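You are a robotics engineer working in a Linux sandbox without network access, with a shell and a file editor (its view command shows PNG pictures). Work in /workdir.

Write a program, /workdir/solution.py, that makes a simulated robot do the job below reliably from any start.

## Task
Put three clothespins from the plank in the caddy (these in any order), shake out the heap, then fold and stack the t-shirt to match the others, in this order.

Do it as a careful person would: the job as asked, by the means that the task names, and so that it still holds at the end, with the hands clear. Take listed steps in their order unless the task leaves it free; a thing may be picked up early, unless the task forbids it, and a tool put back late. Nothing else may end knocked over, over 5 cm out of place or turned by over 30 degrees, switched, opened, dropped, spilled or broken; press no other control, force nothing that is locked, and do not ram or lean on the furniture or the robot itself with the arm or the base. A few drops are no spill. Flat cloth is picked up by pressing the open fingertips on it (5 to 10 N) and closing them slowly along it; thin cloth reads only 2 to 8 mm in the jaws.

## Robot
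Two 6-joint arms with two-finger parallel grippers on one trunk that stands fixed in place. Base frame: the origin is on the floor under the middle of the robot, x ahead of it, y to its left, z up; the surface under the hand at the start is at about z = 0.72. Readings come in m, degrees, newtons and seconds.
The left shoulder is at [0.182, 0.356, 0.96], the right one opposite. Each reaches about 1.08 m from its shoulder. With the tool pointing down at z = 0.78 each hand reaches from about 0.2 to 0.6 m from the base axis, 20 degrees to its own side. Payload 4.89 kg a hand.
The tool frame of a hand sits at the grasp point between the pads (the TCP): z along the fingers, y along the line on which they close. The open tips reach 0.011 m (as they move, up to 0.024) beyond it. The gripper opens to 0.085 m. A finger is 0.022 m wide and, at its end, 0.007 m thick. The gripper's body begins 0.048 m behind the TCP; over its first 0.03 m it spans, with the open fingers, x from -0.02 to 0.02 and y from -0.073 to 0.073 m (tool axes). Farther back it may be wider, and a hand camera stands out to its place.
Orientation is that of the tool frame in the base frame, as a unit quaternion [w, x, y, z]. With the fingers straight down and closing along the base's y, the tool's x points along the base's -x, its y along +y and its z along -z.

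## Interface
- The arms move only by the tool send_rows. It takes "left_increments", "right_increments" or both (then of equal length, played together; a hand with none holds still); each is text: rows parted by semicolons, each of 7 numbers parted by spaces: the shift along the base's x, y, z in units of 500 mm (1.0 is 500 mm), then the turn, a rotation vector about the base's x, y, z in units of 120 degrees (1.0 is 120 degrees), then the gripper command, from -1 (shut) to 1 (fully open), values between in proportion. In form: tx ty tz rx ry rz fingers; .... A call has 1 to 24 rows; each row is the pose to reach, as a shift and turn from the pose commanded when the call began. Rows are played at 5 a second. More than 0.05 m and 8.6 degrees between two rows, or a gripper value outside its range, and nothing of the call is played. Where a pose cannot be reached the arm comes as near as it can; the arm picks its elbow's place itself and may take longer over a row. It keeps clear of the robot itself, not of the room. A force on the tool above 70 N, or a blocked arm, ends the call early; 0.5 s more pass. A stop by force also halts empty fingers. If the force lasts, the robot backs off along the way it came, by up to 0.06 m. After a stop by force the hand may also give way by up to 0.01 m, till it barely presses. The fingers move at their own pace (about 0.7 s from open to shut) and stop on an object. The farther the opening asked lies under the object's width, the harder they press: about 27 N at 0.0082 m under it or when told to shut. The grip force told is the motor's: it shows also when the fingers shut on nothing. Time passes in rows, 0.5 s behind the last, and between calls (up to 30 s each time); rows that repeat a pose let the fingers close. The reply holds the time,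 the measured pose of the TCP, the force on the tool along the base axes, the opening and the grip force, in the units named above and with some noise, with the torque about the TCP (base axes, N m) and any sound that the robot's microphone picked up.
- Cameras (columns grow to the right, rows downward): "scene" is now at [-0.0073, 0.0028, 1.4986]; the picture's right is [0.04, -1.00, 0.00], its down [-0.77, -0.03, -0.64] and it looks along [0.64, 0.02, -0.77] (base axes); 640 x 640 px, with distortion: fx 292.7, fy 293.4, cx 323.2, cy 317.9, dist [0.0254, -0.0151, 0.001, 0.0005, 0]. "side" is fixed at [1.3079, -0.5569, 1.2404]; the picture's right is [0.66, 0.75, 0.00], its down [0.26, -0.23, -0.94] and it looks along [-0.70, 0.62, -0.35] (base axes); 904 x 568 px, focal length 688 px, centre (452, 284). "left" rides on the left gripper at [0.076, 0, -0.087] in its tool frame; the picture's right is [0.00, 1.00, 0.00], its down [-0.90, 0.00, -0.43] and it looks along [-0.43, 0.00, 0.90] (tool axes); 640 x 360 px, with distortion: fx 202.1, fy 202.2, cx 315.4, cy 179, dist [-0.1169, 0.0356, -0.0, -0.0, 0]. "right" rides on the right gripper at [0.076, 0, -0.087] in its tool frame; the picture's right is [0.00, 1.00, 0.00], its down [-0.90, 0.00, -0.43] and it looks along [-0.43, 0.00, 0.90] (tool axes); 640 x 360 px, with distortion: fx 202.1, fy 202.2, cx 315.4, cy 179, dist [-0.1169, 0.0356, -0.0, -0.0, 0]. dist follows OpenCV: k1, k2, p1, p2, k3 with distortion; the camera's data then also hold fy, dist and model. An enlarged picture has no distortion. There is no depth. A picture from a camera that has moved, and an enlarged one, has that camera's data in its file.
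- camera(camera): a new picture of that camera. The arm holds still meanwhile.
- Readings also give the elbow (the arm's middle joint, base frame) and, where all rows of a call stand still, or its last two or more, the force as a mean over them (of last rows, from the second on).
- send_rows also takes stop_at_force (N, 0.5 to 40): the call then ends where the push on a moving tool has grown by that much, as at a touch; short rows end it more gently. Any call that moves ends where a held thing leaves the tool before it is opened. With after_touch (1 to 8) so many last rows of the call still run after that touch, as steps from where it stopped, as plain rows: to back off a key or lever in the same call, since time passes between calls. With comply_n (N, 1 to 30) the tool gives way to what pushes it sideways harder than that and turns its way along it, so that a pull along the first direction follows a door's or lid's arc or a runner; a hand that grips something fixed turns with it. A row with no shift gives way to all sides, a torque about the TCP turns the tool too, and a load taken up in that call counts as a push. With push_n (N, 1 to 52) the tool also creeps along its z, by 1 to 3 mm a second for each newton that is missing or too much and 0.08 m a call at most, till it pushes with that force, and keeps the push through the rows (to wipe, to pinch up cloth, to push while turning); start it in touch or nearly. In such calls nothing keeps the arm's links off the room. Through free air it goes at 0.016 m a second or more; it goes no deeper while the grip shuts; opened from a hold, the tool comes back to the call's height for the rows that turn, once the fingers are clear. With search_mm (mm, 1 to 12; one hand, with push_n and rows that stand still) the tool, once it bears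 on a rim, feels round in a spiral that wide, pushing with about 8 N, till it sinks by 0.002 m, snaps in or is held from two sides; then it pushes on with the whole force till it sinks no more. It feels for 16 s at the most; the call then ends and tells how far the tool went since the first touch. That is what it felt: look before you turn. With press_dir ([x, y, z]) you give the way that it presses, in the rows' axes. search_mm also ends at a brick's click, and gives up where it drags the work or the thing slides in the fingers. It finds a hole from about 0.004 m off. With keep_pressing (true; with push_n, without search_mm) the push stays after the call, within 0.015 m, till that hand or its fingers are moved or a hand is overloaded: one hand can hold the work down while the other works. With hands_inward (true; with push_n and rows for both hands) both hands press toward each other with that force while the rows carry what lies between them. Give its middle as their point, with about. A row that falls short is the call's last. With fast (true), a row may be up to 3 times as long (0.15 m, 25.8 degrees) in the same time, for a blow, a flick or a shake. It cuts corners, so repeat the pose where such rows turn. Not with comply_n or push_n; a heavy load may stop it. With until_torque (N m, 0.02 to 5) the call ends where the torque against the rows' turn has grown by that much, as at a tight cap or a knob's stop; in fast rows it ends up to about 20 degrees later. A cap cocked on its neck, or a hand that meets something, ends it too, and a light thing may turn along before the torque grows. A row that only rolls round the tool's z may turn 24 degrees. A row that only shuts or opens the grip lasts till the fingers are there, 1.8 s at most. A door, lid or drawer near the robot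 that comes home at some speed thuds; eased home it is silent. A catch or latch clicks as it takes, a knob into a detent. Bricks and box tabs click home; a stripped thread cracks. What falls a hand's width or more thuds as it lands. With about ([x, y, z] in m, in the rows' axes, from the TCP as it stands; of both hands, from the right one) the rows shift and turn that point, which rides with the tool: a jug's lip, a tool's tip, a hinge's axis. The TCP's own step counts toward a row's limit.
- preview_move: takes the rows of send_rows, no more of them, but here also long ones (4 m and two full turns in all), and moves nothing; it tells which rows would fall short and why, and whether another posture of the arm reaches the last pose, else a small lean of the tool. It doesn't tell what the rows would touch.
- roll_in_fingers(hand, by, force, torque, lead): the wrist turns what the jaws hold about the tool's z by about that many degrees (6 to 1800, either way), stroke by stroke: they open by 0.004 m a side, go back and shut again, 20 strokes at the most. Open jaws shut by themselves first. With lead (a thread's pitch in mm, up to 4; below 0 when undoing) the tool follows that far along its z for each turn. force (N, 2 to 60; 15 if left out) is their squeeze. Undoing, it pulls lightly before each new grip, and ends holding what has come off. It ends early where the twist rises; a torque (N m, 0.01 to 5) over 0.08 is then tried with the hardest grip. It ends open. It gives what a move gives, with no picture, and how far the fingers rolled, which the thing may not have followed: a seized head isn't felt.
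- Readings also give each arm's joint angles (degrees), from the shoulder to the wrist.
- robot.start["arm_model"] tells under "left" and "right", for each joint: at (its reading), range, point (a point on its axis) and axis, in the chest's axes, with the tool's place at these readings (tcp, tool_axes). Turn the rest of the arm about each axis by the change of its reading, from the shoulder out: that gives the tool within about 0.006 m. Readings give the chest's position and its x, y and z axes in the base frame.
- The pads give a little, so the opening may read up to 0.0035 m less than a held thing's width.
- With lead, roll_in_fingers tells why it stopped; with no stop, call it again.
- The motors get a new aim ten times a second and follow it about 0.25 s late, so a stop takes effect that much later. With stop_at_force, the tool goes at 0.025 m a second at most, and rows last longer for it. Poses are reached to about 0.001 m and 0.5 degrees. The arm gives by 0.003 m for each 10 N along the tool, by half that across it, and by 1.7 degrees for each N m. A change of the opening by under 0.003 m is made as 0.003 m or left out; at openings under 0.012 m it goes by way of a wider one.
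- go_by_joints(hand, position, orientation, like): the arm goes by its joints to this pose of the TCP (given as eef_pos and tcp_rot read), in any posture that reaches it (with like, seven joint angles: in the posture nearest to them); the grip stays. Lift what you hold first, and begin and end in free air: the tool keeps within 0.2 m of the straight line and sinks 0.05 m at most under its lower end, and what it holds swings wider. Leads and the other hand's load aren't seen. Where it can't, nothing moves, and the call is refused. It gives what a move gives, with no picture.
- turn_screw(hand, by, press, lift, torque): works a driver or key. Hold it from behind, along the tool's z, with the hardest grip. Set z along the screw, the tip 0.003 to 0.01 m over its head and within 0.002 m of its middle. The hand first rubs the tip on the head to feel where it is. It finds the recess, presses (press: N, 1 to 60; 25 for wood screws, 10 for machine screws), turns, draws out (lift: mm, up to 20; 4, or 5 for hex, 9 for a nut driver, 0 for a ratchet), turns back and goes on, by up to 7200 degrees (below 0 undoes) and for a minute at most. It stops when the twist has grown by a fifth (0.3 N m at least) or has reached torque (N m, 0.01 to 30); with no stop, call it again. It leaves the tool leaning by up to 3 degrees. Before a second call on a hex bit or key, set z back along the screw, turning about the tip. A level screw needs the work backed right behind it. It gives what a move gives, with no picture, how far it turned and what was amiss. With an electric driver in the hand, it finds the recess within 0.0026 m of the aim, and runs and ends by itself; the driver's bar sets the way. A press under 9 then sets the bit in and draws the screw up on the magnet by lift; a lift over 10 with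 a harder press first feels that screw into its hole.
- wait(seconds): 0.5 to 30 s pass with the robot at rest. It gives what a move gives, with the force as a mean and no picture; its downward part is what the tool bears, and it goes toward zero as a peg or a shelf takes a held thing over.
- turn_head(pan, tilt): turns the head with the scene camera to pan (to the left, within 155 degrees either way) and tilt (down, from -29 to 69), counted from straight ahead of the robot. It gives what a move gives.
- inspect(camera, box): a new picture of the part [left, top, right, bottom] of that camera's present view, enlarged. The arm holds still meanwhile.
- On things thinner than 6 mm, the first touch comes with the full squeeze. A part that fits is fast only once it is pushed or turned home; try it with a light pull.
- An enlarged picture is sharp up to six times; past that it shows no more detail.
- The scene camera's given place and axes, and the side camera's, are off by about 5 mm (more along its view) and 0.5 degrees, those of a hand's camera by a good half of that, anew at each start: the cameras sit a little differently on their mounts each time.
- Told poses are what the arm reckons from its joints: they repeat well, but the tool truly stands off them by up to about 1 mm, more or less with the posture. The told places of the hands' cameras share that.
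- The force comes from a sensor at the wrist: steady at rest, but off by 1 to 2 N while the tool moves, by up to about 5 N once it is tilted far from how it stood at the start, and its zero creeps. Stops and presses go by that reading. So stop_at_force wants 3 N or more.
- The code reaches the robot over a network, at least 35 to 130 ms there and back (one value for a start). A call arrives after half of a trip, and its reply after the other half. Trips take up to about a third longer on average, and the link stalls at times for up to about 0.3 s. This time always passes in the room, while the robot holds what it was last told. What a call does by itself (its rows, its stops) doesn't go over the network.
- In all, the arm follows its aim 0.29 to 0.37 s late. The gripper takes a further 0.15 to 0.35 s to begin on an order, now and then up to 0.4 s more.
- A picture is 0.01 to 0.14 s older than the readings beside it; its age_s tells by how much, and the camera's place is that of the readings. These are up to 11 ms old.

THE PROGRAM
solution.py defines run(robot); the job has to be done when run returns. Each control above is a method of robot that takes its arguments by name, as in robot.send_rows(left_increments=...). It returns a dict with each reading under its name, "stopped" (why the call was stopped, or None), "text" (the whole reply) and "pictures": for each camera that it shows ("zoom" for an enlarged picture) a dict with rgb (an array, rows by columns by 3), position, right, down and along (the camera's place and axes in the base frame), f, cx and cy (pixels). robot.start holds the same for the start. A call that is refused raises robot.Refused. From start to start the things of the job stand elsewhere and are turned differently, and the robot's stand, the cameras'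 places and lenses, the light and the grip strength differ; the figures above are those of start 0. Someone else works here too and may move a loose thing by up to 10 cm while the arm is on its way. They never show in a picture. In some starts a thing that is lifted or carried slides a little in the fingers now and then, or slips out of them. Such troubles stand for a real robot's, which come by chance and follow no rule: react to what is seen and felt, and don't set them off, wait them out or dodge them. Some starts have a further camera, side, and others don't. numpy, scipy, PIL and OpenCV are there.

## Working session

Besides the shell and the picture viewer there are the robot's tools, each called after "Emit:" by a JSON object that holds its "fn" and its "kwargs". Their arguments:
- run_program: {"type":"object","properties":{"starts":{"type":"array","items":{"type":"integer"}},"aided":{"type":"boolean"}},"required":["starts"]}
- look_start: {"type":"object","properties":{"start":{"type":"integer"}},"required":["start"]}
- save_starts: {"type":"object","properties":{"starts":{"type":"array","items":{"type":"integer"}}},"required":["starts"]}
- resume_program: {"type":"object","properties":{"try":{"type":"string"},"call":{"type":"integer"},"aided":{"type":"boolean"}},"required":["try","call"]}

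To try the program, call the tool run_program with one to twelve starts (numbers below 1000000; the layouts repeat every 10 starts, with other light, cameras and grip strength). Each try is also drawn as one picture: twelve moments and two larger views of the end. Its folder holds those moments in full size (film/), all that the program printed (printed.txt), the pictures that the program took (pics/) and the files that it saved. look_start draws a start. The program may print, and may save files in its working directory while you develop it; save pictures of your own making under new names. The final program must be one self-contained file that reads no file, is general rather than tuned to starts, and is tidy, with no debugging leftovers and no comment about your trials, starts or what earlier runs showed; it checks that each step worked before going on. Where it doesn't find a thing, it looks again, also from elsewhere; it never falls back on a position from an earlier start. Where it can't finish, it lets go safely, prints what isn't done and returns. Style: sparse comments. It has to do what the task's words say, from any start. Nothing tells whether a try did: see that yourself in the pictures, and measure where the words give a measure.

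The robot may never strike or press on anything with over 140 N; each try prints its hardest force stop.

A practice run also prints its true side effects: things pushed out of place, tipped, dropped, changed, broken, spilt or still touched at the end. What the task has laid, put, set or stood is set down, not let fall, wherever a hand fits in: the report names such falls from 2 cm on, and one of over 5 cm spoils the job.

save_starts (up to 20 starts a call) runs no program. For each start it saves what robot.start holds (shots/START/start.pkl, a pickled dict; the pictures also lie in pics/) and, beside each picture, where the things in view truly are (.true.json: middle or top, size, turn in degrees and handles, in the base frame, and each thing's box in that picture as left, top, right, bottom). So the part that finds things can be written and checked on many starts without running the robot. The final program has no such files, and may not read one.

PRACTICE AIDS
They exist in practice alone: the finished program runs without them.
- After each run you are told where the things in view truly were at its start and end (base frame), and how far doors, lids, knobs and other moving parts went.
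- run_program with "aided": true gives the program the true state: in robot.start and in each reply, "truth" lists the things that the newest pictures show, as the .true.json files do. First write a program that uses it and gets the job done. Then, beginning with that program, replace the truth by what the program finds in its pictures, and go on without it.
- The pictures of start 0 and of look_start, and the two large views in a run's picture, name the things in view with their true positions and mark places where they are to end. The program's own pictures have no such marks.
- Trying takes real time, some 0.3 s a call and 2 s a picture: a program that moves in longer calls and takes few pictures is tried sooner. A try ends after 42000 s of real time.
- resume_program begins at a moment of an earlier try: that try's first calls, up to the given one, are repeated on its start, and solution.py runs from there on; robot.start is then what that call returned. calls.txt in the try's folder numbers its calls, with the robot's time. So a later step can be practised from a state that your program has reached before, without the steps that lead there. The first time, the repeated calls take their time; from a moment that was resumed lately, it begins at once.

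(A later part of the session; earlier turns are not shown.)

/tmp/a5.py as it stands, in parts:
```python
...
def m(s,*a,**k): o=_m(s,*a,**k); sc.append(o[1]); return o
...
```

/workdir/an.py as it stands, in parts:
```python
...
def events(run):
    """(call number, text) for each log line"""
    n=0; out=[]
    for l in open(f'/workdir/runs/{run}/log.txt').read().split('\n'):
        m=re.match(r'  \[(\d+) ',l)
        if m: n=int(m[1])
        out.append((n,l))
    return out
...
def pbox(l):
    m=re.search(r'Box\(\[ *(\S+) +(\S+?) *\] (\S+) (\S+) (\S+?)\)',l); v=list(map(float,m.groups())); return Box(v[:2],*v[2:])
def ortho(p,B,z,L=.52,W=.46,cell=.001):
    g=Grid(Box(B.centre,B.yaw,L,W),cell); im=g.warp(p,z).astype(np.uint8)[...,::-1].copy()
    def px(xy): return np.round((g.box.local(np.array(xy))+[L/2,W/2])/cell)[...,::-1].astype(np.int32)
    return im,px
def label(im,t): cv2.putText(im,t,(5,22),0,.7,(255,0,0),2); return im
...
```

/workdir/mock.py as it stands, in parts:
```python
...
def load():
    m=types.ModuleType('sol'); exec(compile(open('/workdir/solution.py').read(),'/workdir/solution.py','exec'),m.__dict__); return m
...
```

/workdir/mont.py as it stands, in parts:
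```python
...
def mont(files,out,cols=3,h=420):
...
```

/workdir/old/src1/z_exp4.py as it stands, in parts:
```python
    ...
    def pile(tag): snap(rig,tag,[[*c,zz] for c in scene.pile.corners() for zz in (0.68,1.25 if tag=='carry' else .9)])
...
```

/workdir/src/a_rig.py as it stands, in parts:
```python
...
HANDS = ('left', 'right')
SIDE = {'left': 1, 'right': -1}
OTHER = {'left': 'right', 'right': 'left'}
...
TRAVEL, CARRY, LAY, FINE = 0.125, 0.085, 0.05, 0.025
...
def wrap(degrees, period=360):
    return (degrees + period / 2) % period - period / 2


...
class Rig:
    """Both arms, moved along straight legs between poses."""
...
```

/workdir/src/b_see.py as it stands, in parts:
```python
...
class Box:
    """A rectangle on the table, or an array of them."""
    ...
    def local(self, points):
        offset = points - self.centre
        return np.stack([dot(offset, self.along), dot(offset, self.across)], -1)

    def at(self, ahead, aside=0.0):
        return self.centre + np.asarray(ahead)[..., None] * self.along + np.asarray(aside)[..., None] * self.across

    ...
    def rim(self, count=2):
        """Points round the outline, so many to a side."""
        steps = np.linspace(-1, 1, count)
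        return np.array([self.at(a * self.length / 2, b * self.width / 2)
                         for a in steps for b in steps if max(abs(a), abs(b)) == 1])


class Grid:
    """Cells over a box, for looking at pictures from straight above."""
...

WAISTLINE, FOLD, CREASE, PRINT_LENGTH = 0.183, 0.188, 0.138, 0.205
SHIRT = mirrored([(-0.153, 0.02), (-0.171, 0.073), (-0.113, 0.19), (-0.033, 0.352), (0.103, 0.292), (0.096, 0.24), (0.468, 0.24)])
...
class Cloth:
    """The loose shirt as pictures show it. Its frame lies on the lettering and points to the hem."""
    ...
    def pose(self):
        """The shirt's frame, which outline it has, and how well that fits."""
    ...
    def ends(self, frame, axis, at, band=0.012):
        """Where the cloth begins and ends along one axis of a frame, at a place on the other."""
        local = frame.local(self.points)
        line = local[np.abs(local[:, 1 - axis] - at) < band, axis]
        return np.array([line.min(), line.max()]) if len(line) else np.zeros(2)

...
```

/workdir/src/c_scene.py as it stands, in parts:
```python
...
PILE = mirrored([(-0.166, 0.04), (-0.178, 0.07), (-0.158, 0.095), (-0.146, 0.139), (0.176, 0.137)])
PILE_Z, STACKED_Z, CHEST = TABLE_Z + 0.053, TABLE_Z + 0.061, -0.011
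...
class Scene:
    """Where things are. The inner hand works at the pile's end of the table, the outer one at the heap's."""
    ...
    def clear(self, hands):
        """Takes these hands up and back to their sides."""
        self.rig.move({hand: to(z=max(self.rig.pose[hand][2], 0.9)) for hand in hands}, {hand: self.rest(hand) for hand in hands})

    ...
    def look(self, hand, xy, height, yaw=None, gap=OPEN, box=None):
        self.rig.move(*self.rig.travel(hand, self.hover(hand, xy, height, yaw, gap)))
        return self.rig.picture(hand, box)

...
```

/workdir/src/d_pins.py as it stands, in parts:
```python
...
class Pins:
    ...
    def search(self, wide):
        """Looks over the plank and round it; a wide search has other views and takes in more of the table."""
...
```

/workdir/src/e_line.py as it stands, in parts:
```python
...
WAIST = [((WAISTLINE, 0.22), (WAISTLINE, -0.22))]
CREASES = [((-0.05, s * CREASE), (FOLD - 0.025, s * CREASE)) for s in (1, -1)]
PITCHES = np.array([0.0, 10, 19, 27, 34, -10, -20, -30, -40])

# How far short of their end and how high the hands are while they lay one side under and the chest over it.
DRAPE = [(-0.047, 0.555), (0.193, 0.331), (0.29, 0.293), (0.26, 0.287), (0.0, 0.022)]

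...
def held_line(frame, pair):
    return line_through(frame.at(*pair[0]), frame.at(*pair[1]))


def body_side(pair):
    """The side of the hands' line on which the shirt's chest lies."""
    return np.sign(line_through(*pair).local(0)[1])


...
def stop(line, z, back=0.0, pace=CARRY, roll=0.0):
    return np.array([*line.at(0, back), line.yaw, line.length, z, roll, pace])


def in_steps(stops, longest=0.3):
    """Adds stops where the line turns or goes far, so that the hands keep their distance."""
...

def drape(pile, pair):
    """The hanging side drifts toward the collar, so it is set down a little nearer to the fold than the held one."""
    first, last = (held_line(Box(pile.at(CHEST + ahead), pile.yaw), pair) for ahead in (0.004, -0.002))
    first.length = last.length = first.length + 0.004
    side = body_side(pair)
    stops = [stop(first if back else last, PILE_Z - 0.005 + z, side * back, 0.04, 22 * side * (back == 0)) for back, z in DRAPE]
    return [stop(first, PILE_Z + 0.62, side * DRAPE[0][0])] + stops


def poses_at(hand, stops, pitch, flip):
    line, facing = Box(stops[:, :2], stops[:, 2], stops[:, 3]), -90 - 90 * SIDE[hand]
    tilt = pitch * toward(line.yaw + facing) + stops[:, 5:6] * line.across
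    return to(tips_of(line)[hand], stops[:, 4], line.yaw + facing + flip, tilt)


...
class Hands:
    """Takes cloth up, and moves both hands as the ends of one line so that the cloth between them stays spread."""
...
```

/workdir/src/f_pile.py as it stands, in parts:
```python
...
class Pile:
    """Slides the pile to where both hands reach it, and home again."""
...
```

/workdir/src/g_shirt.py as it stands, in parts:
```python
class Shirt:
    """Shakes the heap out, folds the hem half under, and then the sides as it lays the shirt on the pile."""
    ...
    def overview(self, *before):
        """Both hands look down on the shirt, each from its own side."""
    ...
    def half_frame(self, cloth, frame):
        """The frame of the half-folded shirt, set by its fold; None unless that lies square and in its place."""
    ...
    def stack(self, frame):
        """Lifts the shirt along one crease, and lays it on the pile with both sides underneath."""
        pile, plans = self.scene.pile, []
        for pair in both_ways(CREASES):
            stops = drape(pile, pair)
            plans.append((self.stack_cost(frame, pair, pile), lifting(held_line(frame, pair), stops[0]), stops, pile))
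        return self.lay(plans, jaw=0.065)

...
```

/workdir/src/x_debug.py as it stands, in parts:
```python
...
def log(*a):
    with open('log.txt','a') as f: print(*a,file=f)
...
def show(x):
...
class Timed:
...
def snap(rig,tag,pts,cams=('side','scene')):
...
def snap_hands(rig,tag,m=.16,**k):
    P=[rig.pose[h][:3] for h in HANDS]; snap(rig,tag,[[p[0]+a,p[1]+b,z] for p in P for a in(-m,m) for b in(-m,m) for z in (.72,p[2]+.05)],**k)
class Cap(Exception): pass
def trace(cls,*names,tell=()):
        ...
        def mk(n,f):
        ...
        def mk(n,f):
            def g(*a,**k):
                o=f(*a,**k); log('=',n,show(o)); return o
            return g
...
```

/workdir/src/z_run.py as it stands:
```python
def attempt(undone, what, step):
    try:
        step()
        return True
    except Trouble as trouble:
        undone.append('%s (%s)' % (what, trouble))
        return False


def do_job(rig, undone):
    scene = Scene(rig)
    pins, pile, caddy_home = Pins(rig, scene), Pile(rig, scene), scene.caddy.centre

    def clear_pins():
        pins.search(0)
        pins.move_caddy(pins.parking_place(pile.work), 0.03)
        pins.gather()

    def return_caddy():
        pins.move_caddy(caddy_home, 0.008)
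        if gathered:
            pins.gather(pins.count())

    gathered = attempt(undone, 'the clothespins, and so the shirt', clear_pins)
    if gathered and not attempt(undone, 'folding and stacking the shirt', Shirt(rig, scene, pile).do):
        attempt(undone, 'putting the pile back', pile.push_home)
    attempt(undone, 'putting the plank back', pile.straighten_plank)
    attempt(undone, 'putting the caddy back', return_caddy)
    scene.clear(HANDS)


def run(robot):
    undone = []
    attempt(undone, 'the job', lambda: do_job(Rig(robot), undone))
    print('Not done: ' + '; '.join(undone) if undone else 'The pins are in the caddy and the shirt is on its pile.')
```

```bash
cd /workdir && cat runs/023_start106/printed.txt | tail -30; cat t4.py | head -40; ls shots | head; cat shots/0/pics/*scene*.true.json 2>/dev/null | head -60; ls shots/0 shots/0/pics
```

```text
The pins are in the caddy and the shirt is on its pile.
time 555.9 calls 290
import sys,time; sys.path.insert(0,'/workdir')
from ld import *
M=mod('a_rig.py','b_see.py','c_scene.py','d_pins.py','e_line.py','f_pile.py','g_shirt.py'); globals().update({k:v for k,v in vars(M).items() if k[0]!='_'})
np.set_printoptions(precision=3,suppress=True,linewidth=200)
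L=mod('layouts.py').LAYOUTS
def known(k):
    h,n,e,c,p,q=L[k]; S=Scene.__new__(Scene); S.table=Box((n+.415,e-np.sign(e)*.645),0.,.83,1.29); S.caddy=Box(c[:2],c[2],.135,.135); S.plank=Box(p[:2],p[2],.32,.15); S.pile=Box(q[:2],q[2],.354,.278)
    S.inner='left' if S.pile.centre[1]>S.table.centre[1] else 'right'; S.outer,S.side=OTHER[S.inner],-SIDE[S.inner]; S.near=n; S.end=e
    S.bench=Box(S.table.at(0,-S.side*(.645+.53)),0.,2.,1.); S.board=Box(S.pile.at(-.008),S.pile.yaw,.37,.3); return S
def canvas(S):
    im=np.full((330,460,3),255,np.uint8); c=S.table.centre[1]
    def px(p): p=np.array(p); return np.round(np.stack([230-(p[...,1]-c)*280,340-p[...,0]*280-20],-1)).astype(np.int32)
    def box(B,col,t=1):
        cv2.polylines(im,[px(B.rim()[[0,1,3,2]])],True,col,t)
        if B.length>.35 and B.length<.7: cv2.circle(im,tuple(map(int,px(B.at(-B.length/2+.03)))),4,col,1)
    for B,col in ((S.table,(0,0,0)),(S.plank,(0,180,200)),(S.board,(60,90,120)),(S.caddy,(255,150,150))): box(B,col)
    for h in HANDS: cv2.circle(im,tuple(map(int,px(AXIS[h]))),20,(100,100,100),1)
    return im,px,box
if __name__=='__main__':
  ims=[]
  for k in range(10):
    S=known(k); P=Pile(None,S); t0=time.time(); W=P.work_place(); N=Pins(None,S); pins={}
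    for t in ('high_s','midz0','midz1'):
        for q in pk('013_start%d'%k,t)[1]:
            if q['name']=='clothespin': pins[tuple(q['centre'])]=q
    N.loose=[Box(q['centre'][:2],q['yaw'],.08,.018) for q in pins.values()]
    park=N.parking_place(W); via=N.way_for_caddy(S.caddy.centre,park); im,px,box=canvas(S); box(W,(0,0,255),2)
    cv2.polylines(im,[px([S.caddy.centre,via,park])],False,(255,0,0),1); S.caddy=Box(park,S.caddy.yaw,.135,.135); box(S.caddy,(255,0,0))
    print(k,'work',W.centre,W.yaw,'cost %.1f'%P.work_cost(W),'park',park,'%.1fs'%(time.time()-t0))
    for p in N.loose:
        box(p,(0,100,0)); g,m=N.grip_for(p); print('     pin',p.centre,p.yaw,'R%.2f'%reach(S.inner,p.centre),g,m,'clash %.1f'%S.clash(S.inner,g))
    ims.append(im)
  mont(ims,'v/m.jpg',4,330)
0
1
10
11
12
13
14
15
16
17
{"time_s": 0.0, "things": [{"name": "clothespin", "centre": [0.734, 0.301, 0.728], "size": [0.08, 0.018, 0.016], "yaw": -76.0, "tilt": 0, "foot_top_z": [0.72, 0.736], "box": [235, 290, 258, 299]}, {"name": "peg tub", "top": [0.521, 0.262, 0.724], "size": [0.124, 0.134], "yaw": -140.0}, {"name": "clothespin", "centre": [0.834, 0.469, 0.742], "size": [0.08, 0.018, 0.016], "yaw": -104.0, "tilt": 0, "foot_top_z": [0.734, 0.75], "box": [197, 267, 217, 277]}, {"name": "clothespin", "centre": [0.934, 0.444, 0.742], "size": [0.08, 0.018, 0.016], "yaw": 33.0, "tilt": 0, "foot_top_z": [0.734, 0.75], "box": [216, 249, 227, 263]}, {"name": "orange t-shirt", "centre": [0.668, -0.204, 0.764], "corners": [[0.64, -0.298, 0.782], [0.779, -0.234, 0.723], [0.67, -0.043, 0.727], [0.551, -0.144, 0.722]], "top_z": 0.865, "own_corners": [[0.751, -0.159, 0.724], [0.666, -0.226, 0.722], [0.692, -0.054, 0.732], [0.755, -0.232, 0.721]], "lies_open": 0.12, "neck": [0.554, -0.218, 0.724], "box": [341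, 273, 421, 342]}]}shots/0:
pics
start.pkl

shots/0/pics:
000_left.json
000_left.png
000_left.true.json
000_right.json
000_right.png
000_right.true.json
000_scene.json
000_scene.png
000_scene.true.json
000_side.json
000_side.png
000_side.true.json
```

```bash
cd /workdir && sed -n 280,330p runs/023_start107/log.txt | cut -c1-260; cat mont.py
```

```text
> overview () 
  [142 send w9 t275.9+3.3] rows 5 l [0.644 0.043 1.164] F[-0.3  0.7  0.4] g0.0851/0 r [ 0.644 -0.337  1.164] F[0.4 0.6 0.5] g0.0851/0
  [143 came w2 t279.2+0.0] left
  [144 came w2 t279.2+0.0] right
> see ((pic, pic)) 
< see Cloth([ 0.644 -0.148] area 0.175 chest Box([ 0.626 -0.162] 52.3 0.000 0.000))
< overview Cloth([ 0.644 -0.148] area 0.175 chest Box([ 0.626 -0.162] 52.3 0.000 0.000))
> pose () 
< pose (Box([ 0.626 -0.162] 52.3 0.000 0.000), arr(14, 2), 0.873)
> half_frame (Cloth([ 0.644 -0.148] area 0.175 chest Box([ 0.626 -0.162] 52.3 0.000 0.000)), Box([ 0.626 -0.162] 52.3 0.000 0.000)) 
< half_frame Box([ 0.627 -0.16 ] 51.7 0.000 0.000)
> stack (Box([ 0.627 -0.16 ] 51.7 0.000 0.000)) 
> pinch_line ([ 0.554 -0.031 51.748  0.213  0.72   0.     0.085], 0.065) 
  [145 send w342 t279.2+9.2] rows 22 l [0.62  0.053 0.749] F[-1.1 -1.1 12.5] g0.0072/25 r [ 0.489 -0.114  0.75 ] F[-1.   2.5 17.4] g0.0076/23
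  [146 send w338 t288.4+5.6] rows 24 l [0.697 0.565 1.418] F[-2.7 -2.5  0.1] g0.0068/24 r [0.545 0.391 1.399] F[1.9 2.1 1.7] g0.0072/21
stops [ 0.633  0.489 47.49   0.217  1.393  0.     0.085] [ 0.633  0.489 47.49   0.217  1.323 -0.     0.04 ] [ 0.81   0.327 47.49   0.217  1.099 -0.     0.04 ] [ 0.882  0.262 47.49   0.217  1.061 -0.     0.04 ] [ 0.86   0.282 47.49   0.217  1.055 -0.     0.04 ]
  [147 send w57 t294.0+1.0] rows 1 l [0.697 0.565 1.417] F[-2.4 -2.7  0.1] g0.0068/24 r [0.546 0.392 1.399] F[2.  1.9 1.7] g0.0072/21
  [148 insp w10 t295.0+0.0] side
  [149 insp w9 t295.0+0.0] scene
snap 7 stack0
  [150 send w215 t295.0+4.4] rows 12 l [0.881 0.406 1.124] F[-0.6  0.1 -0.4] g0.0068/24 r [0.727 0.241 1.12 ] F[-0.1  0.1  1.2] g0.0072/21
  [151 insp w6 t299.4+0.0] side
  [152 insp w8 t299.4+0.0] scene
snap 8 stack2
  [153 send w75 t299.4+1.6] rows 3 l [0.948 0.34  1.085] F[-0.5  0.  -0.5] g0.0068/24 r [0.798 0.176 1.083] F[-0.7 -0.4  0.7] g0.0072/21
  [154 insp w8 t301.0+0.0] side
  [155 insp w9 t301.0+0.0] scene
snap 9 stack3
  [156 send w115 t301.0+2.1] rows 1 l [0.928 0.362 1.079] F[-0.1 -0.3  0.3] g0.0068/24 r [0.778 0.196 1.077] F[-0.5 -0.1  0.8] g0.0072/21
  [157 insp w9 t303.1+0.0] side
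  [158 insp w9 t303.1+0.0] scene
snap 10 stack4
  [159 send w205 t303.1+3.2] rows 10 l [0.73  0.54  0.813] F[ 0.9 -1.   1.8] g0.0068/23 r [0.58  0.373 0.812] F[0.4 1.1 2.4] g0.0072/21
  [160 insp w10 t306.3+0.0] side
  [161 insp w11 t306.3+0.0] scene
snap 11 stack5
  [162 send w170 t306.3+2.1] rows 1 l [0.73  0.539 0.813] F[ 0.9 -0.7  1.6] g0.0068/24 r [0.579 0.373 0.811] F[0.7 0.4 2.4] g0.0072/21
  [163 send w139 t308.4+2.2] rows 4 l [0.716 0.552 0.918] F[0.7 0.  0.7] g0.0300/0 r [0.555 0.374 0.914] F[-0.4  0.5  0.4] g0.0300/0
lay True {left: [  0. 180.], right: [0. 0.]} [0.75  0.342]
< stack True
< advance True
  [164 send w26 t310.6+2.6] rows 9 r [ 0.45  -0.549  1.273] F[-0.4  0.   1.2] g0.0851/0
  [165 insp w2 t313.2+0.0] side
  [166 insp w2 t313.2+0.0] scene
snap 12 pile
> push_home () 
> see_pile () {z: 0.781}
  [167 send w6 t313.2+1.9] rows 4 l [0.742 0.327 1.183] F[ 0.   0.2 -0.1] g0.0851/0
  [168 came w1 t315.1+0.0] left
< see_pile Box([0.736 0.335] -311.8 0.354 0.278)
> stroke ((0.060, 0.145), -90.000, 0.000, 0.000, 0.175) 
import sys,cv2,numpy as np
def mont(files,out,cols=3,h=420):
    ims=[]
    for f in files:
        im=cv2.imread(f) if isinstance(f,str) else f
        im=cv2.resize(im,(int(im.shape[1]*h/im.shape[0]),h),interpolation=cv2.INTER_AREA)
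        if isinstance(f,str): cv2.putText(im,f.split('/')[-1][:-4],(4,16),0,.55,(0,255,255),1,cv2.LINE_AA)
        ims.append(im)
    rows=[np.hstack(ims[i:i+cols]) for i in range(0,len(ims),cols)]
    W=max(r.shape[1] for r in rows)
    cv2.imwrite(out,np.vstack([np.pad(r,((0,0),(0,W-r.shape[1]),(0,0))) for r in rows]))
if __name__=='__main__':
    mont(sys.argv[3:],'v/m.jpg',int(sys.argv[1]),int(sys.argv[2]))
```

```bash
cd /workdir && cp -r src old/src6 && cat src/z_plank.py src/z_pile.py; grep -n "^= find_table\|^< see_caddy\|^< see_pile\|^= find_plank\|^< work_place\|^lay True\|draw_out\|> stack" runs/023_start109/log.txt | head -40; sed -n 130,142p runs/023_start109/calls.txt | cut -c1-200; cat src/d_pins.py
```

```text
def run(robot):
    robot=Timed(robot); trace_fn('find_plank'); trace(Pile,'pushing_poses','push')
    S=Scene.__new__(Scene); S.rig=rig=Rig(robot); S.table=Box((.731,.246),0.,.83,1.29); S.plank=Box((.837,.416),-6.,.32,.15); S.pile=Box((.915,.71),0.,.354,.278)
    S.board=Box(S.pile.at(-.008),0.,.37,.3); S.caddy=Box((.5,.72),0.,.135,.135); S.inner,S.outer,S.side='left','right',-1; S.bench=Box(S.table.at(0,.645+.53),0.,2.,1.)
    P=Pile.__new__(Pile); P.rig,P.scene,P.hand,P.loaded=rig,S,'left',True
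    try: P.straighten_plank()
    except Exception as e: log(traceback.format_exc()); print(repr(e))
_run=run
STACKED_Z=PILE_Z-.012
def run(robot):
    robot=Timed(robot)
    trace_fn('find_table','find_plank','find_pins','fit_pin')
    trace(Scene,'see_pile','see_caddy')
    trace(Pins,'search','count','grip_for','draw_clear','pick','place','move_caddy','parking_place')
    trace(Pile,'work_place','stroke','pushing_poses','draw_out','push_home','straighten_plank')
    def shots(s):
        p=s.scene.pile; P=[[*q,z] for q in Box(p.centre,p.yaw,.5,.45).rim() for z in(.72,.82)]; snap(s.rig,'pile',P,('side',))
    def do(s):
        s.pile.draw_out(); shots(s); s.pile.loaded=True; s.pile.push_home(); log('neat',s.lies_neatly())
    Shirt.do=do
    try: _run(robot)
    except Exception as e: log(traceback.format_exc()); print(repr(e))
    print('time',robot.t,'calls',robot.n)
5:= find_table (Box([0.631 0.131] 0.0 0.830 1.290), 0.286)
6:= find_plank (Box([0.76  0.315] -6.8 0.320 0.150), 0.499)
11:< see_pile Box([0.806 0.61 ] 7.5 0.354 0.278)
13:< work_place Box([0.706 0.35 ] 47.5 0.354 0.278)
21:= find_plank (Box([0.761 0.316] -6.8 0.320 0.150), 0.676)
29:< see_caddy Box([0.619 0.226] 18.0 0.135 0.135)
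39:< see_caddy Box([0.471 0.604] 18.0 0.135 0.135)
54:< see_caddy Box([0.471 0.604] 18.0 0.135 0.135)
62:< see_caddy Box([0.471 0.604] 18.0 0.135 0.135)
79:< see_caddy Box([0.472 0.605] 18.0 0.135 0.135)
87:< see_caddy Box([0.472 0.604] 18.0 0.135 0.135)
104:< see_caddy Box([0.472 0.604] 18.0 0.135 0.135)
112:< see_caddy Box([0.472 0.604] 18.0 0.135 0.135)
186:lay True {left: [  0. 180.], right: [   0. -180.]} [ 0.606 -0.026]
213:lay True {left: [0. 0.], right: [0. 0.]} [ 0.675 -0.185]
229:> draw_out () 
233:< see_pile Box([0.807 0.61 ] 7.5 0.354 0.278)
242:< see_pile Box([0.761 0.493] 23.2 0.354 0.278)
254:< see_pile Box([0.789 0.454] 39.3 0.354 0.278)
266:< see_pile Box([0.726 0.363] 49.0 0.354 0.278)
280:> stack (Box([ 0.683 -0.179] 46.1 0.000 0.000)) 
308:lay True {left: [  0. 180.], right: [0. 0.]} [0.739 0.378]
319:< see_pile Box([0.712 0.387] 52.0 0.354 0.278)
331:< see_pile Box([0.825 0.486] 48.5 0.354 0.278)
343:< see_pile Box([0.791 0.518] 32.0 0.354 0.278)
355:< see_pile Box([0.775 0.613] 12.0 0.354 0.278)
443:lay True {left: [  0. 180.], right: [   0. -180.]} [ 0.641 -0.109]
470:lay True {left: [  0. 180.], right: [0. 0.]} [ 0.568 -0.089]
486:> draw_out () 
490:< see_pile Box([0.772 0.607] 11.2 0.354 0.278)
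499:< see_pile Box([0.808 0.507] 30.5 0.354 0.278)
508:< see_pile Box([0.779 0.484] 34.5 0.354 0.278)
520:< see_pile Box([0.683 0.365] 48.2 0.354 0.278)
534:> stack (Box([ 0.592 -0.063] 94.5 0.000 0.000)) 
561:lay True {left: [-10. 180.], right: [0. 0.]} [0.696 0.38 ]
572:< see_pile Box([0.679 0.372] 49.0 0.354 0.278)
584:< see_pile Box([0.808 0.478] 42.6 0.354 0.278)
596:< see_pile Box([0.819 0.491] 40.7 0.354 0.278)
608:< see_pile Box([0.786 0.614] 9.7 0.354 0.278)
728:lay True {left: [  0. 180.], right: [   0. -180.]} [ 0.601 -0.099]
130 234.7 s camera
131 236.9 s send_rows
132 241.2 s send_rows
133 247.7 s send_rows
134 249.3 s send_rows
135 250.6 s send_rows
136 250.7 s camera
137 253.7 s send_rows
138 253.8 s camera
139 253.8 s camera
140 261.6 s send_rows
141 267.1 s send_rows
142 267.9 s send_rows
def pin_templates(cell, side=(0.0, 0.0)):
    """A pin lying flat and one on its edge: dark in its gaps, round it and on the side that the camera sees."""
    cells = square_cells(0.063, cell)
    top = inward(PIN, cells) + 0.0005
    flank = np.max([inward(PIN, cells - share * np.array(side)) for share in (0.5, 1)], 0) > 0
    ahead, aside = cells[..., 0], np.abs(cells[..., 1])
    gaps = (aside < 0.2 * (-0.01 - ahead)) | (aside + 0.7 * np.abs(ahead - 0.023) < 0.003)
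    shadow = np.where(top < 0, np.maximum(flank, 0.8 * over(1 + top / 0.009)), 0)
    near, templates = top > -0.016, []
    for dark in (np.maximum(shadow, 0.8 * gaps * (top > 0)), shadow):
        centred = near * (dark - dark[near].mean())
        templates.append(np.float32(centred / over(centred).sum()))
    return templates


def darkness(colours, cell):
    grey = cv2.GaussianBlur(colours[..., :2].mean(-1), (0, 0), 0.5)
    usual = cv2.medianBlur(grey.astype(np.uint8), int(0.05 / cell) | 1) + 1.0
    return np.clip(1 - grey / usual, -0.05, 0.25)


def pin_shadows(scene, grid, pictures, z):
    """Darkness on the bare wood, as a mean of the pictures that see it."""
    total, count = 0, 0
    for picture in pictures:
        colours = grid.warp(picture, z)
        hidden = (redness(colours) > 0.6) | (blueness(colours) > 0.5) | (colours[..., 0] < 0.6 * np.percentile(colours[..., 0], 85))
        clear = ~morph(morph(hidden, cv2.MORPH_OPEN, 0.025 / grid.cell), cv2.MORPH_DILATE, 0.02 / grid.cell)
        total, count = total + darkness(colours, grid.cell) * clear, count + clear
    wood = (scene.table.distance(grid.xy) < -0.012) & (scene.board.distance(grid.xy) > 0.025) & (scene.caddy.distance(grid.xy) > 0.008)
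    return total / np.maximum(count, 1) * wood * np.where(np.abs(scene.plank.distance(grid.xy) - 0.002) < 0.004, 0.5, 1)


def find_pins(scene, pictures, area, most):
    """What looks most like pins in the area, the clearest first."""
    grid = Grid(area, 0.002, 0.06)
    dark, (flat, on_edge) = pin_shadows(scene, grid, pictures, TABLE_Z + 0.022), pin_templates(grid.cell)
    bias, pins = -9.0 * (area.distance(grid.xy) > 0), []
    for _ in range(most):
        pin, score = max(grid.match([(dark, flat)], np.arange(0, 360, 10), bias),
                         grid.match([(dark, on_edge)], np.arange(0, 180, 10), bias), key=lambda found: found[1])
        if score < 0.045:
            break
        pins.append(Box(pin.centre, pin.yaw, *np.ptp(PIN, axis=0)))
        dark[pins[-1].distance(grid.xy) < 0.01] = 0
    return pins


def on_plank(scene, pin):
    return scene.plank.distance(pin.at(np.linspace(-0.036, 0.036, 7))).min() < -0.002


def fit_pin(scene, picture, pin):
    """A pin's exact place in a close picture, and how sure that is."""
    raised = 1 if scene.plank.distance(pin.centre) < 0 else 0.65 * on_plank(scene, pin)
    top = TABLE_Z + PIN_HEIGHT + raised * (PLANK_Z - TABLE_Z)
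    camera = np.array(picture['position'])
    side = pin.local(camera[:2]) * PIN_HEIGHT / (camera[2] - top)
    grid = Grid(around(pin.centre, 0.085), 0.001)
    dark, bias = pin_shadows(scene, grid, [picture], top), -9.0 * (norm(grid.xy - pin.centre) > 0.02)
    found, score = max((grid.match([(dark, template)], pin.yaw + turn + np.arange(-12, 13, 3), bias)
                        for turn, sign in ((0, 1), (180, -1)) for template in pin_templates(grid.cell, sign * side)),
                       key=lambda fit: fit[1])
    return Box(found.centre, found.yaw, pin.length, pin.width), score


class Pins:
    """Gathers the pins into the caddy, and moves the caddy."""

    def __init__(self, rig, scene):
        self.rig, self.scene, self.hand = rig, scene, scene.inner
        self.loose, self.lane_yaw = [], None

    def search(self, wide):
        """Looks over the plank and round it; a wide search has other views and takes in more of the table."""
        scene, hand = self.scene, self.hand
        spots = [(-0.24, 0.0), (0.0, 0.0), (0.17, 0.0)] if wide < 2 else list(itertools.product((-0.3, -0.05, 0.17), (0.2, -0.1)))
        yaw, pictures = 0 if wide == 1 else 90 * SIDE[hand], []
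        for x, y in spots:
            xy = np.array([np.clip(scene.plank.centre[0] + x, scene.near + 0.1, scene.near + 0.72), scene.plank.centre[1] + scene.side * y])
            pictures.append(scene.look(hand, xy, 0.4, yaw, box=CLEAR_VIEW))
        plank, score = find_plank(pictures[1:2] if wide < 2 else pictures[2:4], around(scene.plank.centre, 0.12))
        if score > 0.35:
            scene.plank = plank
        area = Box((scene.table.centre[0], scene.plank.centre[1]), 0.0, scene.table.length, 0.9 if wide == 2 else 0.56)
        self.loose = find_pins(scene, pictures, area, 5 + wide)

    def grip_for(self, pin):
        """The hand's pose for a pin, and how far along the hand's x the pin's middle will then lie."""
        scene, hand = self.scene, self.hand
        flip, skew, pitch, roll, shift, offset = combinations(
            (0, 180), (0, 15, -15, 30, -30, 45, -45), (0, 12, 22, 30, 36, -12, -22, -32, -42, -50, -57), (0, 10, -10),
            (0, 0.012, -0.012, 0.022, -0.022), (0, 0.005, -0.005))
        yaw = natural_yaw(hand, pin.yaw + flip + skew, pin.centre)
        grip = Box(pin.at(shift), yaw)
        grip.centre = grip.at(0, offset)
        gap = (pin.width + 0.022 * np.abs(sine(skew))) / sine(90 - skew) + 0.022
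        fingers = np.array([grip.at(ahead, side * (gap / 2 + out)) for ahead in (-0.011, 0.011) for side in (1, -1) for out in (0, 0.008)])
        room = scene.plank.distance(fingers).min(0)
        cost = 0.6 * np.abs(skew) + 0.5 * np.abs(pitch) + 2 * np.abs(roll) + 500 * np.abs(shift) + 800 * np.abs(offset)
        if on_plank(scene, pin):
            level = np.where((room > 0.006) & (scene.plank.distance(pin.centre) > 0), TABLE_Z + 0.007, PLANK_Z)
        else:
            level, cost = TABLE_Z, cost + 5000 * over(0.007 - room)
        for other in [scene.board, scene.caddy] + [p for p in self.loose if norm(p.centre - pin.centre) > 0.018]:
            cost += 3000 * over(0.006 - other.distance(fingers).min(0))
        z = level + 0.001 + 0.011 * np.abs(sine(pitch)) + (gap / 2 + 0.007) * np.abs(sine(roll)) / 2
        poses = to(grip.centre, z, yaw, grip.along * pitch[:, None] + grip.across * roll[:, None], gap)
        best = (cost + scene.clash(hand, poses)).argmin()
        return poses[best], -shift[best] * np.sign(toward(yaw[best]) @ pin.along)

    def draw_clear(self, pin):
        """Draws a pin that lies too close to something away from it, with the fingertips on its top."""
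        rig, scene, hand = self.rig, self.scene, self.hand
        ends = pin.centre + 0.02 * toward(np.arange(0, 360, 30))
        room = [thing.distance(ends) for thing in (scene.plank, scene.board, scene.caddy)] + [-scene.table.distance(ends) - 0.03]
        end = ends[np.min(room, 0).argmax()]
        rig.move(*rig.travel(hand, to(pin.centre, TABLE_Z + 0.04, gap=0), TABLE_Z + 0.05))
        if not rig.move({hand: to(z=TABLE_Z + 0.008), 'pace': 0.008}, touch=3):
            return pin
        rig.move({hand: to(), 'rows': 3}, {hand: to(end), 'pace': 0.004}, press=4)
        return Box(end, pin.yaw, pin.length, pin.width)

    def pick(self, pin):
        """Looks close and takes the pin; gives where its middle is in the hand, or None."""
        rig, scene, hand = self.rig, self.scene, self.hand
        for aside in (0, 0.003, -0.003):
            picture = scene.look(hand, pin.centre, 0.24, box=CLEAR_VIEW)
            pin, score = fit_pin(scene, picture, pin)
            if score < 0.095:
                return None
            pose, middle = self.grip_for(pin)
            pose[:2] += aside * toward(pose[3] + 90)
            above = pose.copy()
            above[2] += 0.03
            rig.move(*rig.travel(hand, above))
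            touched = rig.move({hand: pose, 'pace': 0.01}, touch=4)
            blocked = touched and rig.pose[hand][2] > pose[2] + 0.006
            if not blocked:
                rig.move({hand: to(z=max(pose[2], rig.pose[hand][2] + 0.003 * touched), gap=pose[6])},
                         {hand: to(gap=0.022)}, {hand: to(gap=0), 'rows': 3})
                if 0.009 < rig.gap(hand) < 0.026:
                    return middle
            rig.move({hand: to(gap=pose[6])}, {hand: to(z=above[2]), 'pace': FINE})
            if blocked and score > 0.12 and scene.plank.distance(pin.centre) > 0.004:
                pin = self.draw_clear(pin)
        return None

    def place(self, middle, lane):
        """Sets the held pin down on the caddy's floor."""
        rig, scene, hand = self.rig, self.scene, self.hand
        pitch = rig.pose[hand][4:6] @ toward(rig.pose[hand][3])
        for attempt in range(3):
            if self.lane_yaw is None:
                self.lane_yaw = scene.caddy.yaw
                self.lane_yaw += 90 * (abs(wrap(self.lane_yaw - heading(scene.caddy.centre - AXIS[hand]), 180)) > 45)
            caddy = scene.see_caddy(yaw=rig.nearest_yaw(hand, self.lane_yaw, scene.caddy.centre), gap=0)
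            if not rig.holds(hand):
                raise Trouble('the pin has slipped')
            self.lane_yaw += wrap(caddy.yaw - self.lane_yaw, 90)
            yaw, lean = rig.nearest_yaw(hand, self.lane_yaw, caddy.centre), np.clip(pitch, -28, 28)
            xy = Box(caddy.centre, self.lane_yaw).at(0, lane * (1 - attempt / 2)) - middle * toward(yaw)
            floor = TABLE_Z + 0.005 + 0.011 * abs(sine(lean))
            rig.move(*rig.travel(hand, to(xy, CADDY_Z + 0.03, yaw, lean * toward(yaw))))
            rig.move({hand: to(z=floor), 'pace': 0.01}, touch=4)
            if rig.pose[hand][2] < floor + 0.028:
                break
        rig.move({hand: to(gap=0.029), 'rows': 3}, {hand: to(z=CADDY_Z + 0.04), 'pace': 0.015})

    def count(self):
        """How many pins the caddy holds, by the wood that shows in it."""
        caddy = self.scene.see_caddy()
        grid = Grid(Box(caddy.centre, caddy.yaw, 0.15, 0.15), 0.001)
        colours = grid.warp(self.rig.picture(self.hand, CLEAR_VIEW), TABLE_Z + 0.02)
        wood = blobs(ratio(colours, 0, 2) > 0.05, 150)
        return int(round(sum(part.sum() for part in wood if caddy.distance(grid.xy[part]).max() < 0.002) / 1400))

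    def gather(self, inside=0):
        rig, hand, searches = self.rig, self.hand, 0
        while inside < 3:
            if not self.loose:
                if searches == 6:
                    raise Trouble('only %d pins are in the caddy' % inside)
                self.search(searches % 3)
                searches += 1
                continue
            try:
                middle = self.pick(self.loose.pop(0))
                if middle is None:
                    continue
                self.place(middle, (0.027, -0.027, 0)[inside])
            except Trouble:
                rig.move({hand: to(gap=0.04)})
                self.loose = []
            inside = self.count()
        self.loose = []

    def way_for_caddy(self, start, end):
        """A point to pass on the way that keeps the caddy clear of the pile, the pins and the table's edge."""
        scene = self.scene
        via = Grid(scene.table, 0.03).xy.reshape(-1, 2)
        share = np.linspace(0.15, 1, 8)[:, None, None]
        path = np.concatenate([start + share * (via - start), end + share * (via - end)])
        cost = norm(via - start) + norm(via - end) + 20 * over(scene.table.distance(path) + 0.08).sum(0)
        cost += 20 * over(0.29 - reach(self.hand, path)).sum(0) + 20 * over(0.11 - scene.pile.distance(path)).sum(0)
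        for pin in self.loose:
            cost += (10 if on_plank(scene, pin) else 1) * over(0.1 - pin.distance(path)).sum(0)
        return via[cost.argmin()]

    def move_caddy(self, end, pace):
        """Carries the caddy by a wall, just off the table and without turning it."""
        rig, scene, hand = self.rig, self.scene, self.hand
        for _ in range(5):
            caddy = scene.see_caddy()
            if norm(caddy.centre - end) < 0.02:
                return
            wall, flip = combinations(caddy.yaw + np.arange(0, 360, 90), (90, -90))
            offset = 0.0655 * toward(wall)
            yaw = natural_yaw(hand, wall + flip, caddy.centre + offset)
            poses, ends = (to(xy + offset, CADDY_Z - 0.018, yaw, (0, 0), 0.04) for xy in (caddy.centre, end))
            cost = scene.clash(hand, poses, caddy=0) + scene.clash(hand, ends, caddy=0)
            for thing in self.loose + [scene.plank, scene.pile]:
                cost += 500 * over(0.05 - thing.distance(poses[:, :2]))
            pose, offset = poses[cost.argmin()], offset[cost.argmin()]
            try:
                rig.move(*rig.travel(hand, to(pose[:2], CADDY_Z + 0.025, pose[3], (0, 0), 0.04)))
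                if not rig.move({hand: pose, 'pace': 0.01}, touch=4):
                    rig.move({hand: to(gap=0.014), 'rows': 2}, {hand: to(gap=0), 'rows': 4})
                if rig.holds(hand):
                    rig.move({hand: to(z=pose[2] + 0.024), 'pace': 0.01},
                             {hand: to(self.way_for_caddy(caddy.centre, end) + offset), 'pace': pace}, {hand: to(end + offset), 'pace': pace})
                    rig.move({hand: to(z=pose[2] - 0.012), 'pace': 0.005}, touch=3)
            except Trouble:
                pass
            scene.caddy = Box(rig.pose[hand][:2] - offset, caddy.yaw, caddy.length, caddy.width)
            rig.move({hand: to(gap=0.03), 'rows': 3}, {hand: to(z=CADDY_Z + 0.04), 'pace': 0.015})
        raise Trouble('the caddy does not get to its place')

    def parking_place(self, work):
        """A place for the caddy at the pile's end of the table, out of the way of the pile's place of work."""
        scene = self.scene
        xy = np.vstack([Grid(scene.table, 0.02).xy.reshape(-1, 2), scene.caddy.centre])
        span = reach(self.hand, xy)
        way = norm(xy - scene.caddy.centre)
        cost = scene.side * xy[:, 1] + 0.1 * way + 0.15 * (way > 0)
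        cost += 10 * (over(scene.table.distance(xy) + 0.105) + over(0.19 - scene.bench.distance(xy)) + over(0.33 - span) + over(span - 0.88))
        for thing, room in [(scene.board, 0.12), (scene.plank, 0.11), (work, 0.135)] + [(pin, 0.13) for pin in self.loose]:
            cost += 10 * over(room - thing.distance(xy))
        return xy[cost.argmin()]
```

```bash
cd /workdir && python - <<'E'
import re
p='src/e_line.py'; s=open(p).read()
s=s.replace("""CREASES = [((-0.05, s * CREASE), (FOLD - 0.025, s * CREASE)) for s in (1, -1)]""","""CREASES = [((-0.06, s * CREASE), (FOLD - 0.025, s * CREASE)) for s in (1, -1)]""")
s=s.replace("""# How far short of their end and how high the hands are while they lay one side under and the chest over it.
DRAPE = [(-0.047, 0.555), (0.193, 0.331), (0.29, 0.293), (0.26, 0.287), (0.0, 0.022)]""",
"""# The hands' way across the pile as they lay one side under and the chest over it: along, aside, height and roll.
DRAPE = [(0, 0.156, 0.62, 0), (0, 0.156, 0.555, 0), (0, -0.084, 0.331, 0), (0, -0.174, 0.301, 0), (0, -0.144, 0.295, 0), (0, 0.131, 0.017, 22)]
STRETCH = 0.015""")
a=s.index('def drape(pile, pair):'); b=s.index('def poses_at')
s=s[:a]+'''def drape(pile, pair):
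    stops = []
    for ahead, aside, height, roll in DRAPE:
        line = held_line(Box(pile.at(CHEST + ahead), pile.yaw), pair * [1, aside / CREASE])
        line.length += STRETCH
        stops.append(stop(line, PILE_Z + height, 0, 0.04 if stops else CARRY, roll * body_side(pair)))
    return stops


'''+s[b:]
open(p,'w').write(s)
p='src/b_see.py'; s=open(p).read()
s=s.replace("0.183, 0.188, 0.138, 0.205","0.183, 0.188, 0.143, 0.205"); open(p,'w').write(s)
E
cat > res.py <<'E'
# res.py RUN k [round] 'python overrides'  -> builds solution.py that resumes before the last overview in front of stack
exec(open('/workdir/an.py').read())
import subprocess
run='%s_start%s'%(sys.argv[1],sys.argv[2]); rnd=int(sys.argv[3]); extra=sys.argv[4] if len(sys.argv)>4 else ''
ev=events(run); i=[j for j,(n,l) in enumerate(ev) if l.startswith('> stack')][rnd]
j=[j for j in range(i) if ev[j][1].startswith('> overview')][-1]
def B(key,k=-1,end=j):
    b=[pbox(l) for n,l in ev[:end] if l.startswith(key)][k]; return 'Box((%.4f,%.4f),%.2f,%.3f,%.3f)'%(*b.centre,b.yaw,b.length,b.width)
spot=[re.search(r'Cloth\(\[ *(\S+) +(\S+?) *\]',l).groups() for n,l in ev[:j] if l.startswith('< overview')][-1]
call=ev[j][0]
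src='''
def setup(robot):
    S=Scene.__new__(Scene); S.rig=rig=Rig(robot); S.table=%s; S.plank=%s; S.pile=%s; S.caddy=%s; home=%s
    S.inner='left' if home.centre[1]>S.table.centre[1] else 'right'; S.outer,S.side=OTHER[S.inner],-SIDE[S.inner]
    S.near=S.table.centre[0]-.415; S.end=S.table.centre[1]+S.side*.645; S.bench=Box(S.table.at(0,-S.side*(.645+.53)),S.table.yaw,2.,1.); S.board=Box(home.at(-.008),home.yaw,.37,.3)
    P=Pile.__new__(Pile); P.rig,P.scene,P.hand,P.loaded,P.drawn,P.home,P.work=rig,S,S.inner,False,True,home,S.pile
    T=Shirt(rig,S,P); T.spot=np.array([%s,%s]); return T
%s
'''%(B('= find_table'),B('= find_plank'),B('< see_pile'),B('< see_caddy'),B('< see_pile',0),*spot,extra)
open('/workdir/src/z_gen.py','w').write(src)
subprocess.run('/workdir/mk.sh a_rig.py b_see.py c_scene.py d_pins.py e_line.py f_pile.py g_shirt.py z_run.py x_debug.py z_gen.py z_res.py',shell=True)
print(run,'call',call)
E
cat > src/z_res.py <<'E'
def run(robot):
    robot=Timed(robot); T=setup(robot); S=T.scene; rig=T.rig
    trace(Shirt,'overview','half_frame','stack','lay')
    _legs,_move=Hands.legs,Rig.move
    def legs(s,*stops):
        L=_legs(s,*stops)
        if len(stops)>=5 and SNAP:
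            log('stops',*(show(x) for x in stops)); Q=in_steps([stop(s.line(),min(s.rig.pose[h][2] for h in HANDS)),*stops])[1:]
            for j in SNAP:
                i=[i for i in range(len(Q)) if np.allclose(Q[i],stops[j])][0]; L[i]['snap']='stack%d'%j
        return L
    def move(s,*L,**k):
        part=[]
        for leg in L:
            part.append(leg)
            if 'snap' in leg: _move(s,*part,**k); part=[]; snap_hands(s,leg['snap'])
        return _move(s,*part,**k) if part else False
    Hands.legs,Rig.move=legs,move
    try:
        cloth=T.overview(); log(robot.truth); frame,shape,fit=cloth.pose(); half=T.half_frame(cloth,frame)
        log('folds',[cloth.ends(frame,0,a) for a in(-.2,-.13,-.073,0,.073,.13,.2)])
        p=S.pile; log('pile',show(p)); T.stack(half); S.clear([S.outer])
        pic=S.look(S.inner,p.centre,.44); pickle.dump((pic,p.centre,p.yaw,robot.truth),open('end.pkl','wb'))
        for t in robot.truth:
            if 'corners' in t:
                print(t); print('corners',np.round(p.local(np.array(t['corners'])[:,:2]),3).tolist(),'neck',p.local(np.array(t['neck'][:2])))
        snap(rig,'pile',[[*q,z] for q in Box(p.centre,p.yaw,.45,.38).rim() for z in(.72,.82)])
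    except Exception as e: log(traceback.format_exc()); print(repr(e))
E
python res.py 023 109 0 'SNAP=()' && python -c "import ast;ast.parse(open('solution.py').read())" && tail -45 solution.py | head -14
```

```text
023_start109 call 136
            def g(*a,**k):
                o=f(*a,**k); log('=',n,show(o)); return o
            return g
        globals()[n]=mk(n,globals()[n])
def ticket():
    import os
    for i in range(99):
        try: os.mkdir('/tmp/ticket/%d'%i); return i
        except FileExistsError: pass

def setup(robot):
    S=Scene.__new__(Scene); S.rig=rig=Rig(robot); S.table=Box((0.6310,0.1310),0.00,0.830,1.290); S.plank=Box((0.7610,0.3160),-6.80,0.320,0.150); S.pile=Box((0.7260,0.3630),49.00,0.354,0.278); S.caddy=Box((0.4720,0.6040),18.00,0.135,0.135); home=Box((0.8060,0.6100),7.50,0.354,0.278)
    S.inner='left' if home.centre[1]>S.table.centre[1] else 'right'; S.outer,S.side=OTHER[S.inner],-SIDE[S.inner]
    S.near=S.table.centre[0]-.415; S.end=S.table.centre[1]+S.side*.645; S.bench=Box(S.table.at(0,-S.side*(.645+.53)),S.table.yaw,2.,1.); S.board=Box(home.at(-.008),home.yaw,.37,.3)
```

Emit:
{"fn": "resume_program", "kwargs": {"try": "023_start109", "call": 136, "aided": true}}

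```text
start 109: the program ran to its end; ended at 287 s after 11 calls; force stops 0; side effects: crew pile was pushed out of place; picture: runs/024_start109/film.png
truly, at the start (base frame, m): clothespin middle [0.997, 0.338, 0.728], turned -7.0 degrees; peg tub top [0.617, 0.221, 0.734], turned -69.0 degrees; clothespin middle [0.846, 0.253, 0.742], turned -74.0 degrees; clothespin middle [0.794, 0.314, 0.742], turned 83.0 degrees; orange t-shirt middle [0.596, -0.39, 0.764], its own corners (two of the hem, then the upper outer ends) [[0.691, -0.389, 0.724], [0.584, -0.409, 0.722], [0.686, -0.268, 0.732], [0.66, -0.455, 0.721]], the middle of its top edge [0.489, -0.351, 0.724], 12% lying open; caddy middle [0.617, 0.219, 0.752], turned -69.0 degrees; plank middle [0.764, 0.318, 0.727], turned 83.0 degrees; folded orange t-shirt middle [0.812, 0.601, 0.763], turned 98.0 degrees; folded orange t-shirt middle [0.796, 0.598, 0.743], turned 96.0 degrees
truly, at the end (base frame, m): clothespin middle [0.466, 0.633, 0.732], turned 18.0 degrees; peg tub top [0.476, 0.604, 0.724], turned -72.0 degrees; clothespin middle [0.476, 0.571, 0.732], turned 18.0 degrees; clothespin middle [0.476, 0.604, 0.732], turned 18.0 degrees; orange t-shirt middle [0.729, 0.387, 0.784], its own corners (two of the hem, then the upper outer ends) [[0.663, 0.288, 0.775], [0.608, 0.304, 0.781], [0.721, 0.327, 0.783], [0.67, 0.394, 0.774]], the middle of its top edge [0.605, 0.247, 0.775], 30% lying open; folded orange t-shirt middle [0.729, 0.354, 0.763], turned 140.0 degrees; folded orange t-shirt middle [0.724, 0.359, 0.743], turned 137.0 degrees
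{'name': 'orange t-shirt', 'centre': [0.729, 0.387, 0.784], 'corners': [[0.73, 0.169, 0.785], [0.933, 0.428, 0.811], [0.728, 0.593, 0.797], [0.507, 0.342, 0.78]], 'top_z': 0.825, 'own_corners': [[0.663, 0.288, 0.775], [0.608, 0.304, 0.781], [0.721, 0.327, 0.783], [0.67, 0.394, 0.774]], 'lies_open': 0.3, 'neck': [0.605, 0.247, 0.775]}
corners [[-0.144, -0.13], [0.185, -0.114], [0.175, 0.149], [-0.16, 0.152]] neck [-0.167  0.015]
```

```bash
cd /workdir && cat > ev.py <<'E'
exec(open('/workdir/an.py').read())
import pickle
ims=[]
for run in sys.argv[1:]:
    p,c,yaw,truth=pickle.load(open('runs/%s/end.pkl'%run,'rb')); B=Box(c,yaw,.354,.278)
    t=[t for t in truth if 'corners' in t][0]; C=np.array(t['corners']); q=B.local(C[:,:2])
    cl=Cloth(Grid(B,.003,.1),[p],.795); L=B.local(cl.points)
    print(run,'corners',q.round(3).tolist(),'z',C[:,2],'top',t['top_z'],'neck',B.local(np.array(t['neck'][:2])),'chest',cl.chest and (B.local(cl.chest.centre),round(wrap(cl.chest.yaw-B.yaw,180),1)),'ext',L.min(0),L.max(0))
    im,px=ortho(p,B,.795,.46,.4); cv2.polylines(im,[px(B.at(*PILE.T))],True,(0,255,0),1); cv2.polylines(im,[px(C[:,:2])],True,(255,0,0),1); ims.append(label(im,run))
    for cam in ('side','scene'):
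        f=glob.glob('runs/%s/d*_pile_%s.jpg'%(run,cam))
        ims.append(cv2.resize(cv2.imread(f[-1]),(640,460)) if f else np.zeros((460,640,3),np.uint8))
mont(ims,'v/m.jpg',3,460)
E
python ev.py 024_start109; cat runs/024_start109/log.txt | cut -c1-330
```

```text
024_start109 corners [[-0.144, -0.13], [0.185, -0.114], [0.175, 0.149], [-0.16, 0.152]] z [0.785 0.811 0.797 0.78 ] top 0.825 neck [-0.167  0.015] chest (array([-0.014,  0.023]), np.float64(1.7)) ext [-0.178 -0.128] [0.191 0.16 ]
> overview () 
  [1 send w7 t250.7+2.5] rows 5 l [0.699 0.028 1.165] F[-0.9 -0.2 -0.2] g0.0851/0 r [ 0.699 -0.353  1.164] F[ 0.2 -1.2  0.3] g0.0848/0
  [2 came w2 t253.2+0.0] left
  [3 came w2 t253.2+0.0] right
< overview Cloth([ 0.7   -0.164] area 0.188 chest Box([ 0.682 -0.18 ] 46.3 0.000 0.000))
[{'name': 'clothespin', 'centre': [0.466, 0.633, 0.732], 'size': [0.08, 0.018, 0.016], 'yaw': 18.0, 'tilt': 0, 'foot_top_z': [0.724, 0.74]}, {'name': 'peg tub', 'top': [0.476, 0.604, 0.724], 'size': [0.124, 0.134], 'yaw': -72.0}, {'name': 'clothespin', 'centre': [0.476, 0.571, 0.732], 'size': [0.08, 0.018, 0.016], 'yaw': 18.0, '
> half_frame (Cloth([ 0.7   -0.164] area 0.188 chest Box([ 0.682 -0.18 ] 46.3 0.000 0.000)), Box([ 0.682 -0.18 ] 46.3 0.000 0.000)) 
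< half_frame Box([ 0.683 -0.179] 46.1 0.000 0.000)
folds [array([-0.125,  0.19 ]), array([-0.146,  0.193]), array([-0.175,  0.195]), array([-0.156,  0.194]), array([-0.176,  0.194]), array([-0.147,  0.195]), array([-0.122,  0.194])]
pile Box([0.726 0.363] 49.0 0.354 0.278)
> stack (Box([ 0.683 -0.179] 46.1 0.000 0.000)) 
> lay (((5.116, ([  0.616  -0.042 226.101   0.223   0.72    0.      0.085], [  0.616  -0.042 226.101   0.223   0.78    0.      0.03 ], [  0.616  -0.042 226.101   0.238   1.333   0.      0.085]), ([  0.635   0.496 229.      0.238   1.393   0.      0.085], [  0.635   0.496 229.      0.238   1.328   0.      0.04 ], [  0.816   0.338
  [4 send w337 t253.2+13.1] rows 22 l [0.695 0.039 0.749] F[-0.5  0.   8.7] g0.0072/28 r [ 0.539 -0.122  0.748] F[ 0.8  0.2 10.9] g0.0067/16
  [5 send w164 t266.3+5.5] rows 24 l [0.702 0.581 1.42 ] F[-3.4 -3.8  0.4] g0.0067/27 r [0.542 0.388 1.402] F[ 3.7  2.3 -1.3] g0.0061/14
  [6 send w180 t271.8+5.5] rows 24 l [0.79  0.52  0.898] F[-3.1 -3.2 -0.2] g0.0067/26 r [0.629 0.336 0.898] F[ 4.2  2.4 -0.2] g0.0061/13
  [7 send w74 t277.3+1.4] rows 4 l [0.726 0.576 0.814] F[-2.2 -3.8  0.8] g0.0067/26 r [0.564 0.391 0.813] F[ 5.2  1.9 -0.1] g0.0061/14
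  [8 send w84 t278.7+2.8] rows 4 l [0.712 0.588 0.919] F[-0.5 -0.7  0.7] g0.0301/0 r [0.539 0.389 0.915] F[ 1.8 -0.5  0.1] g0.0301/0
< lay True
< stack True
  [9 send w10 t281.5+3.6] rows 10 r [ 0.451 -0.549  1.274] F[-0.3  0.1  0.2] g0.0851/0
  [10 send w4 t285.1+1.4] rows 4 l [0.733 0.364 1.184] F[-1.2  0.6  0.1] g0.0851/0
  [11 came w1 t286.5+0.0] left
snap 1 pile
```

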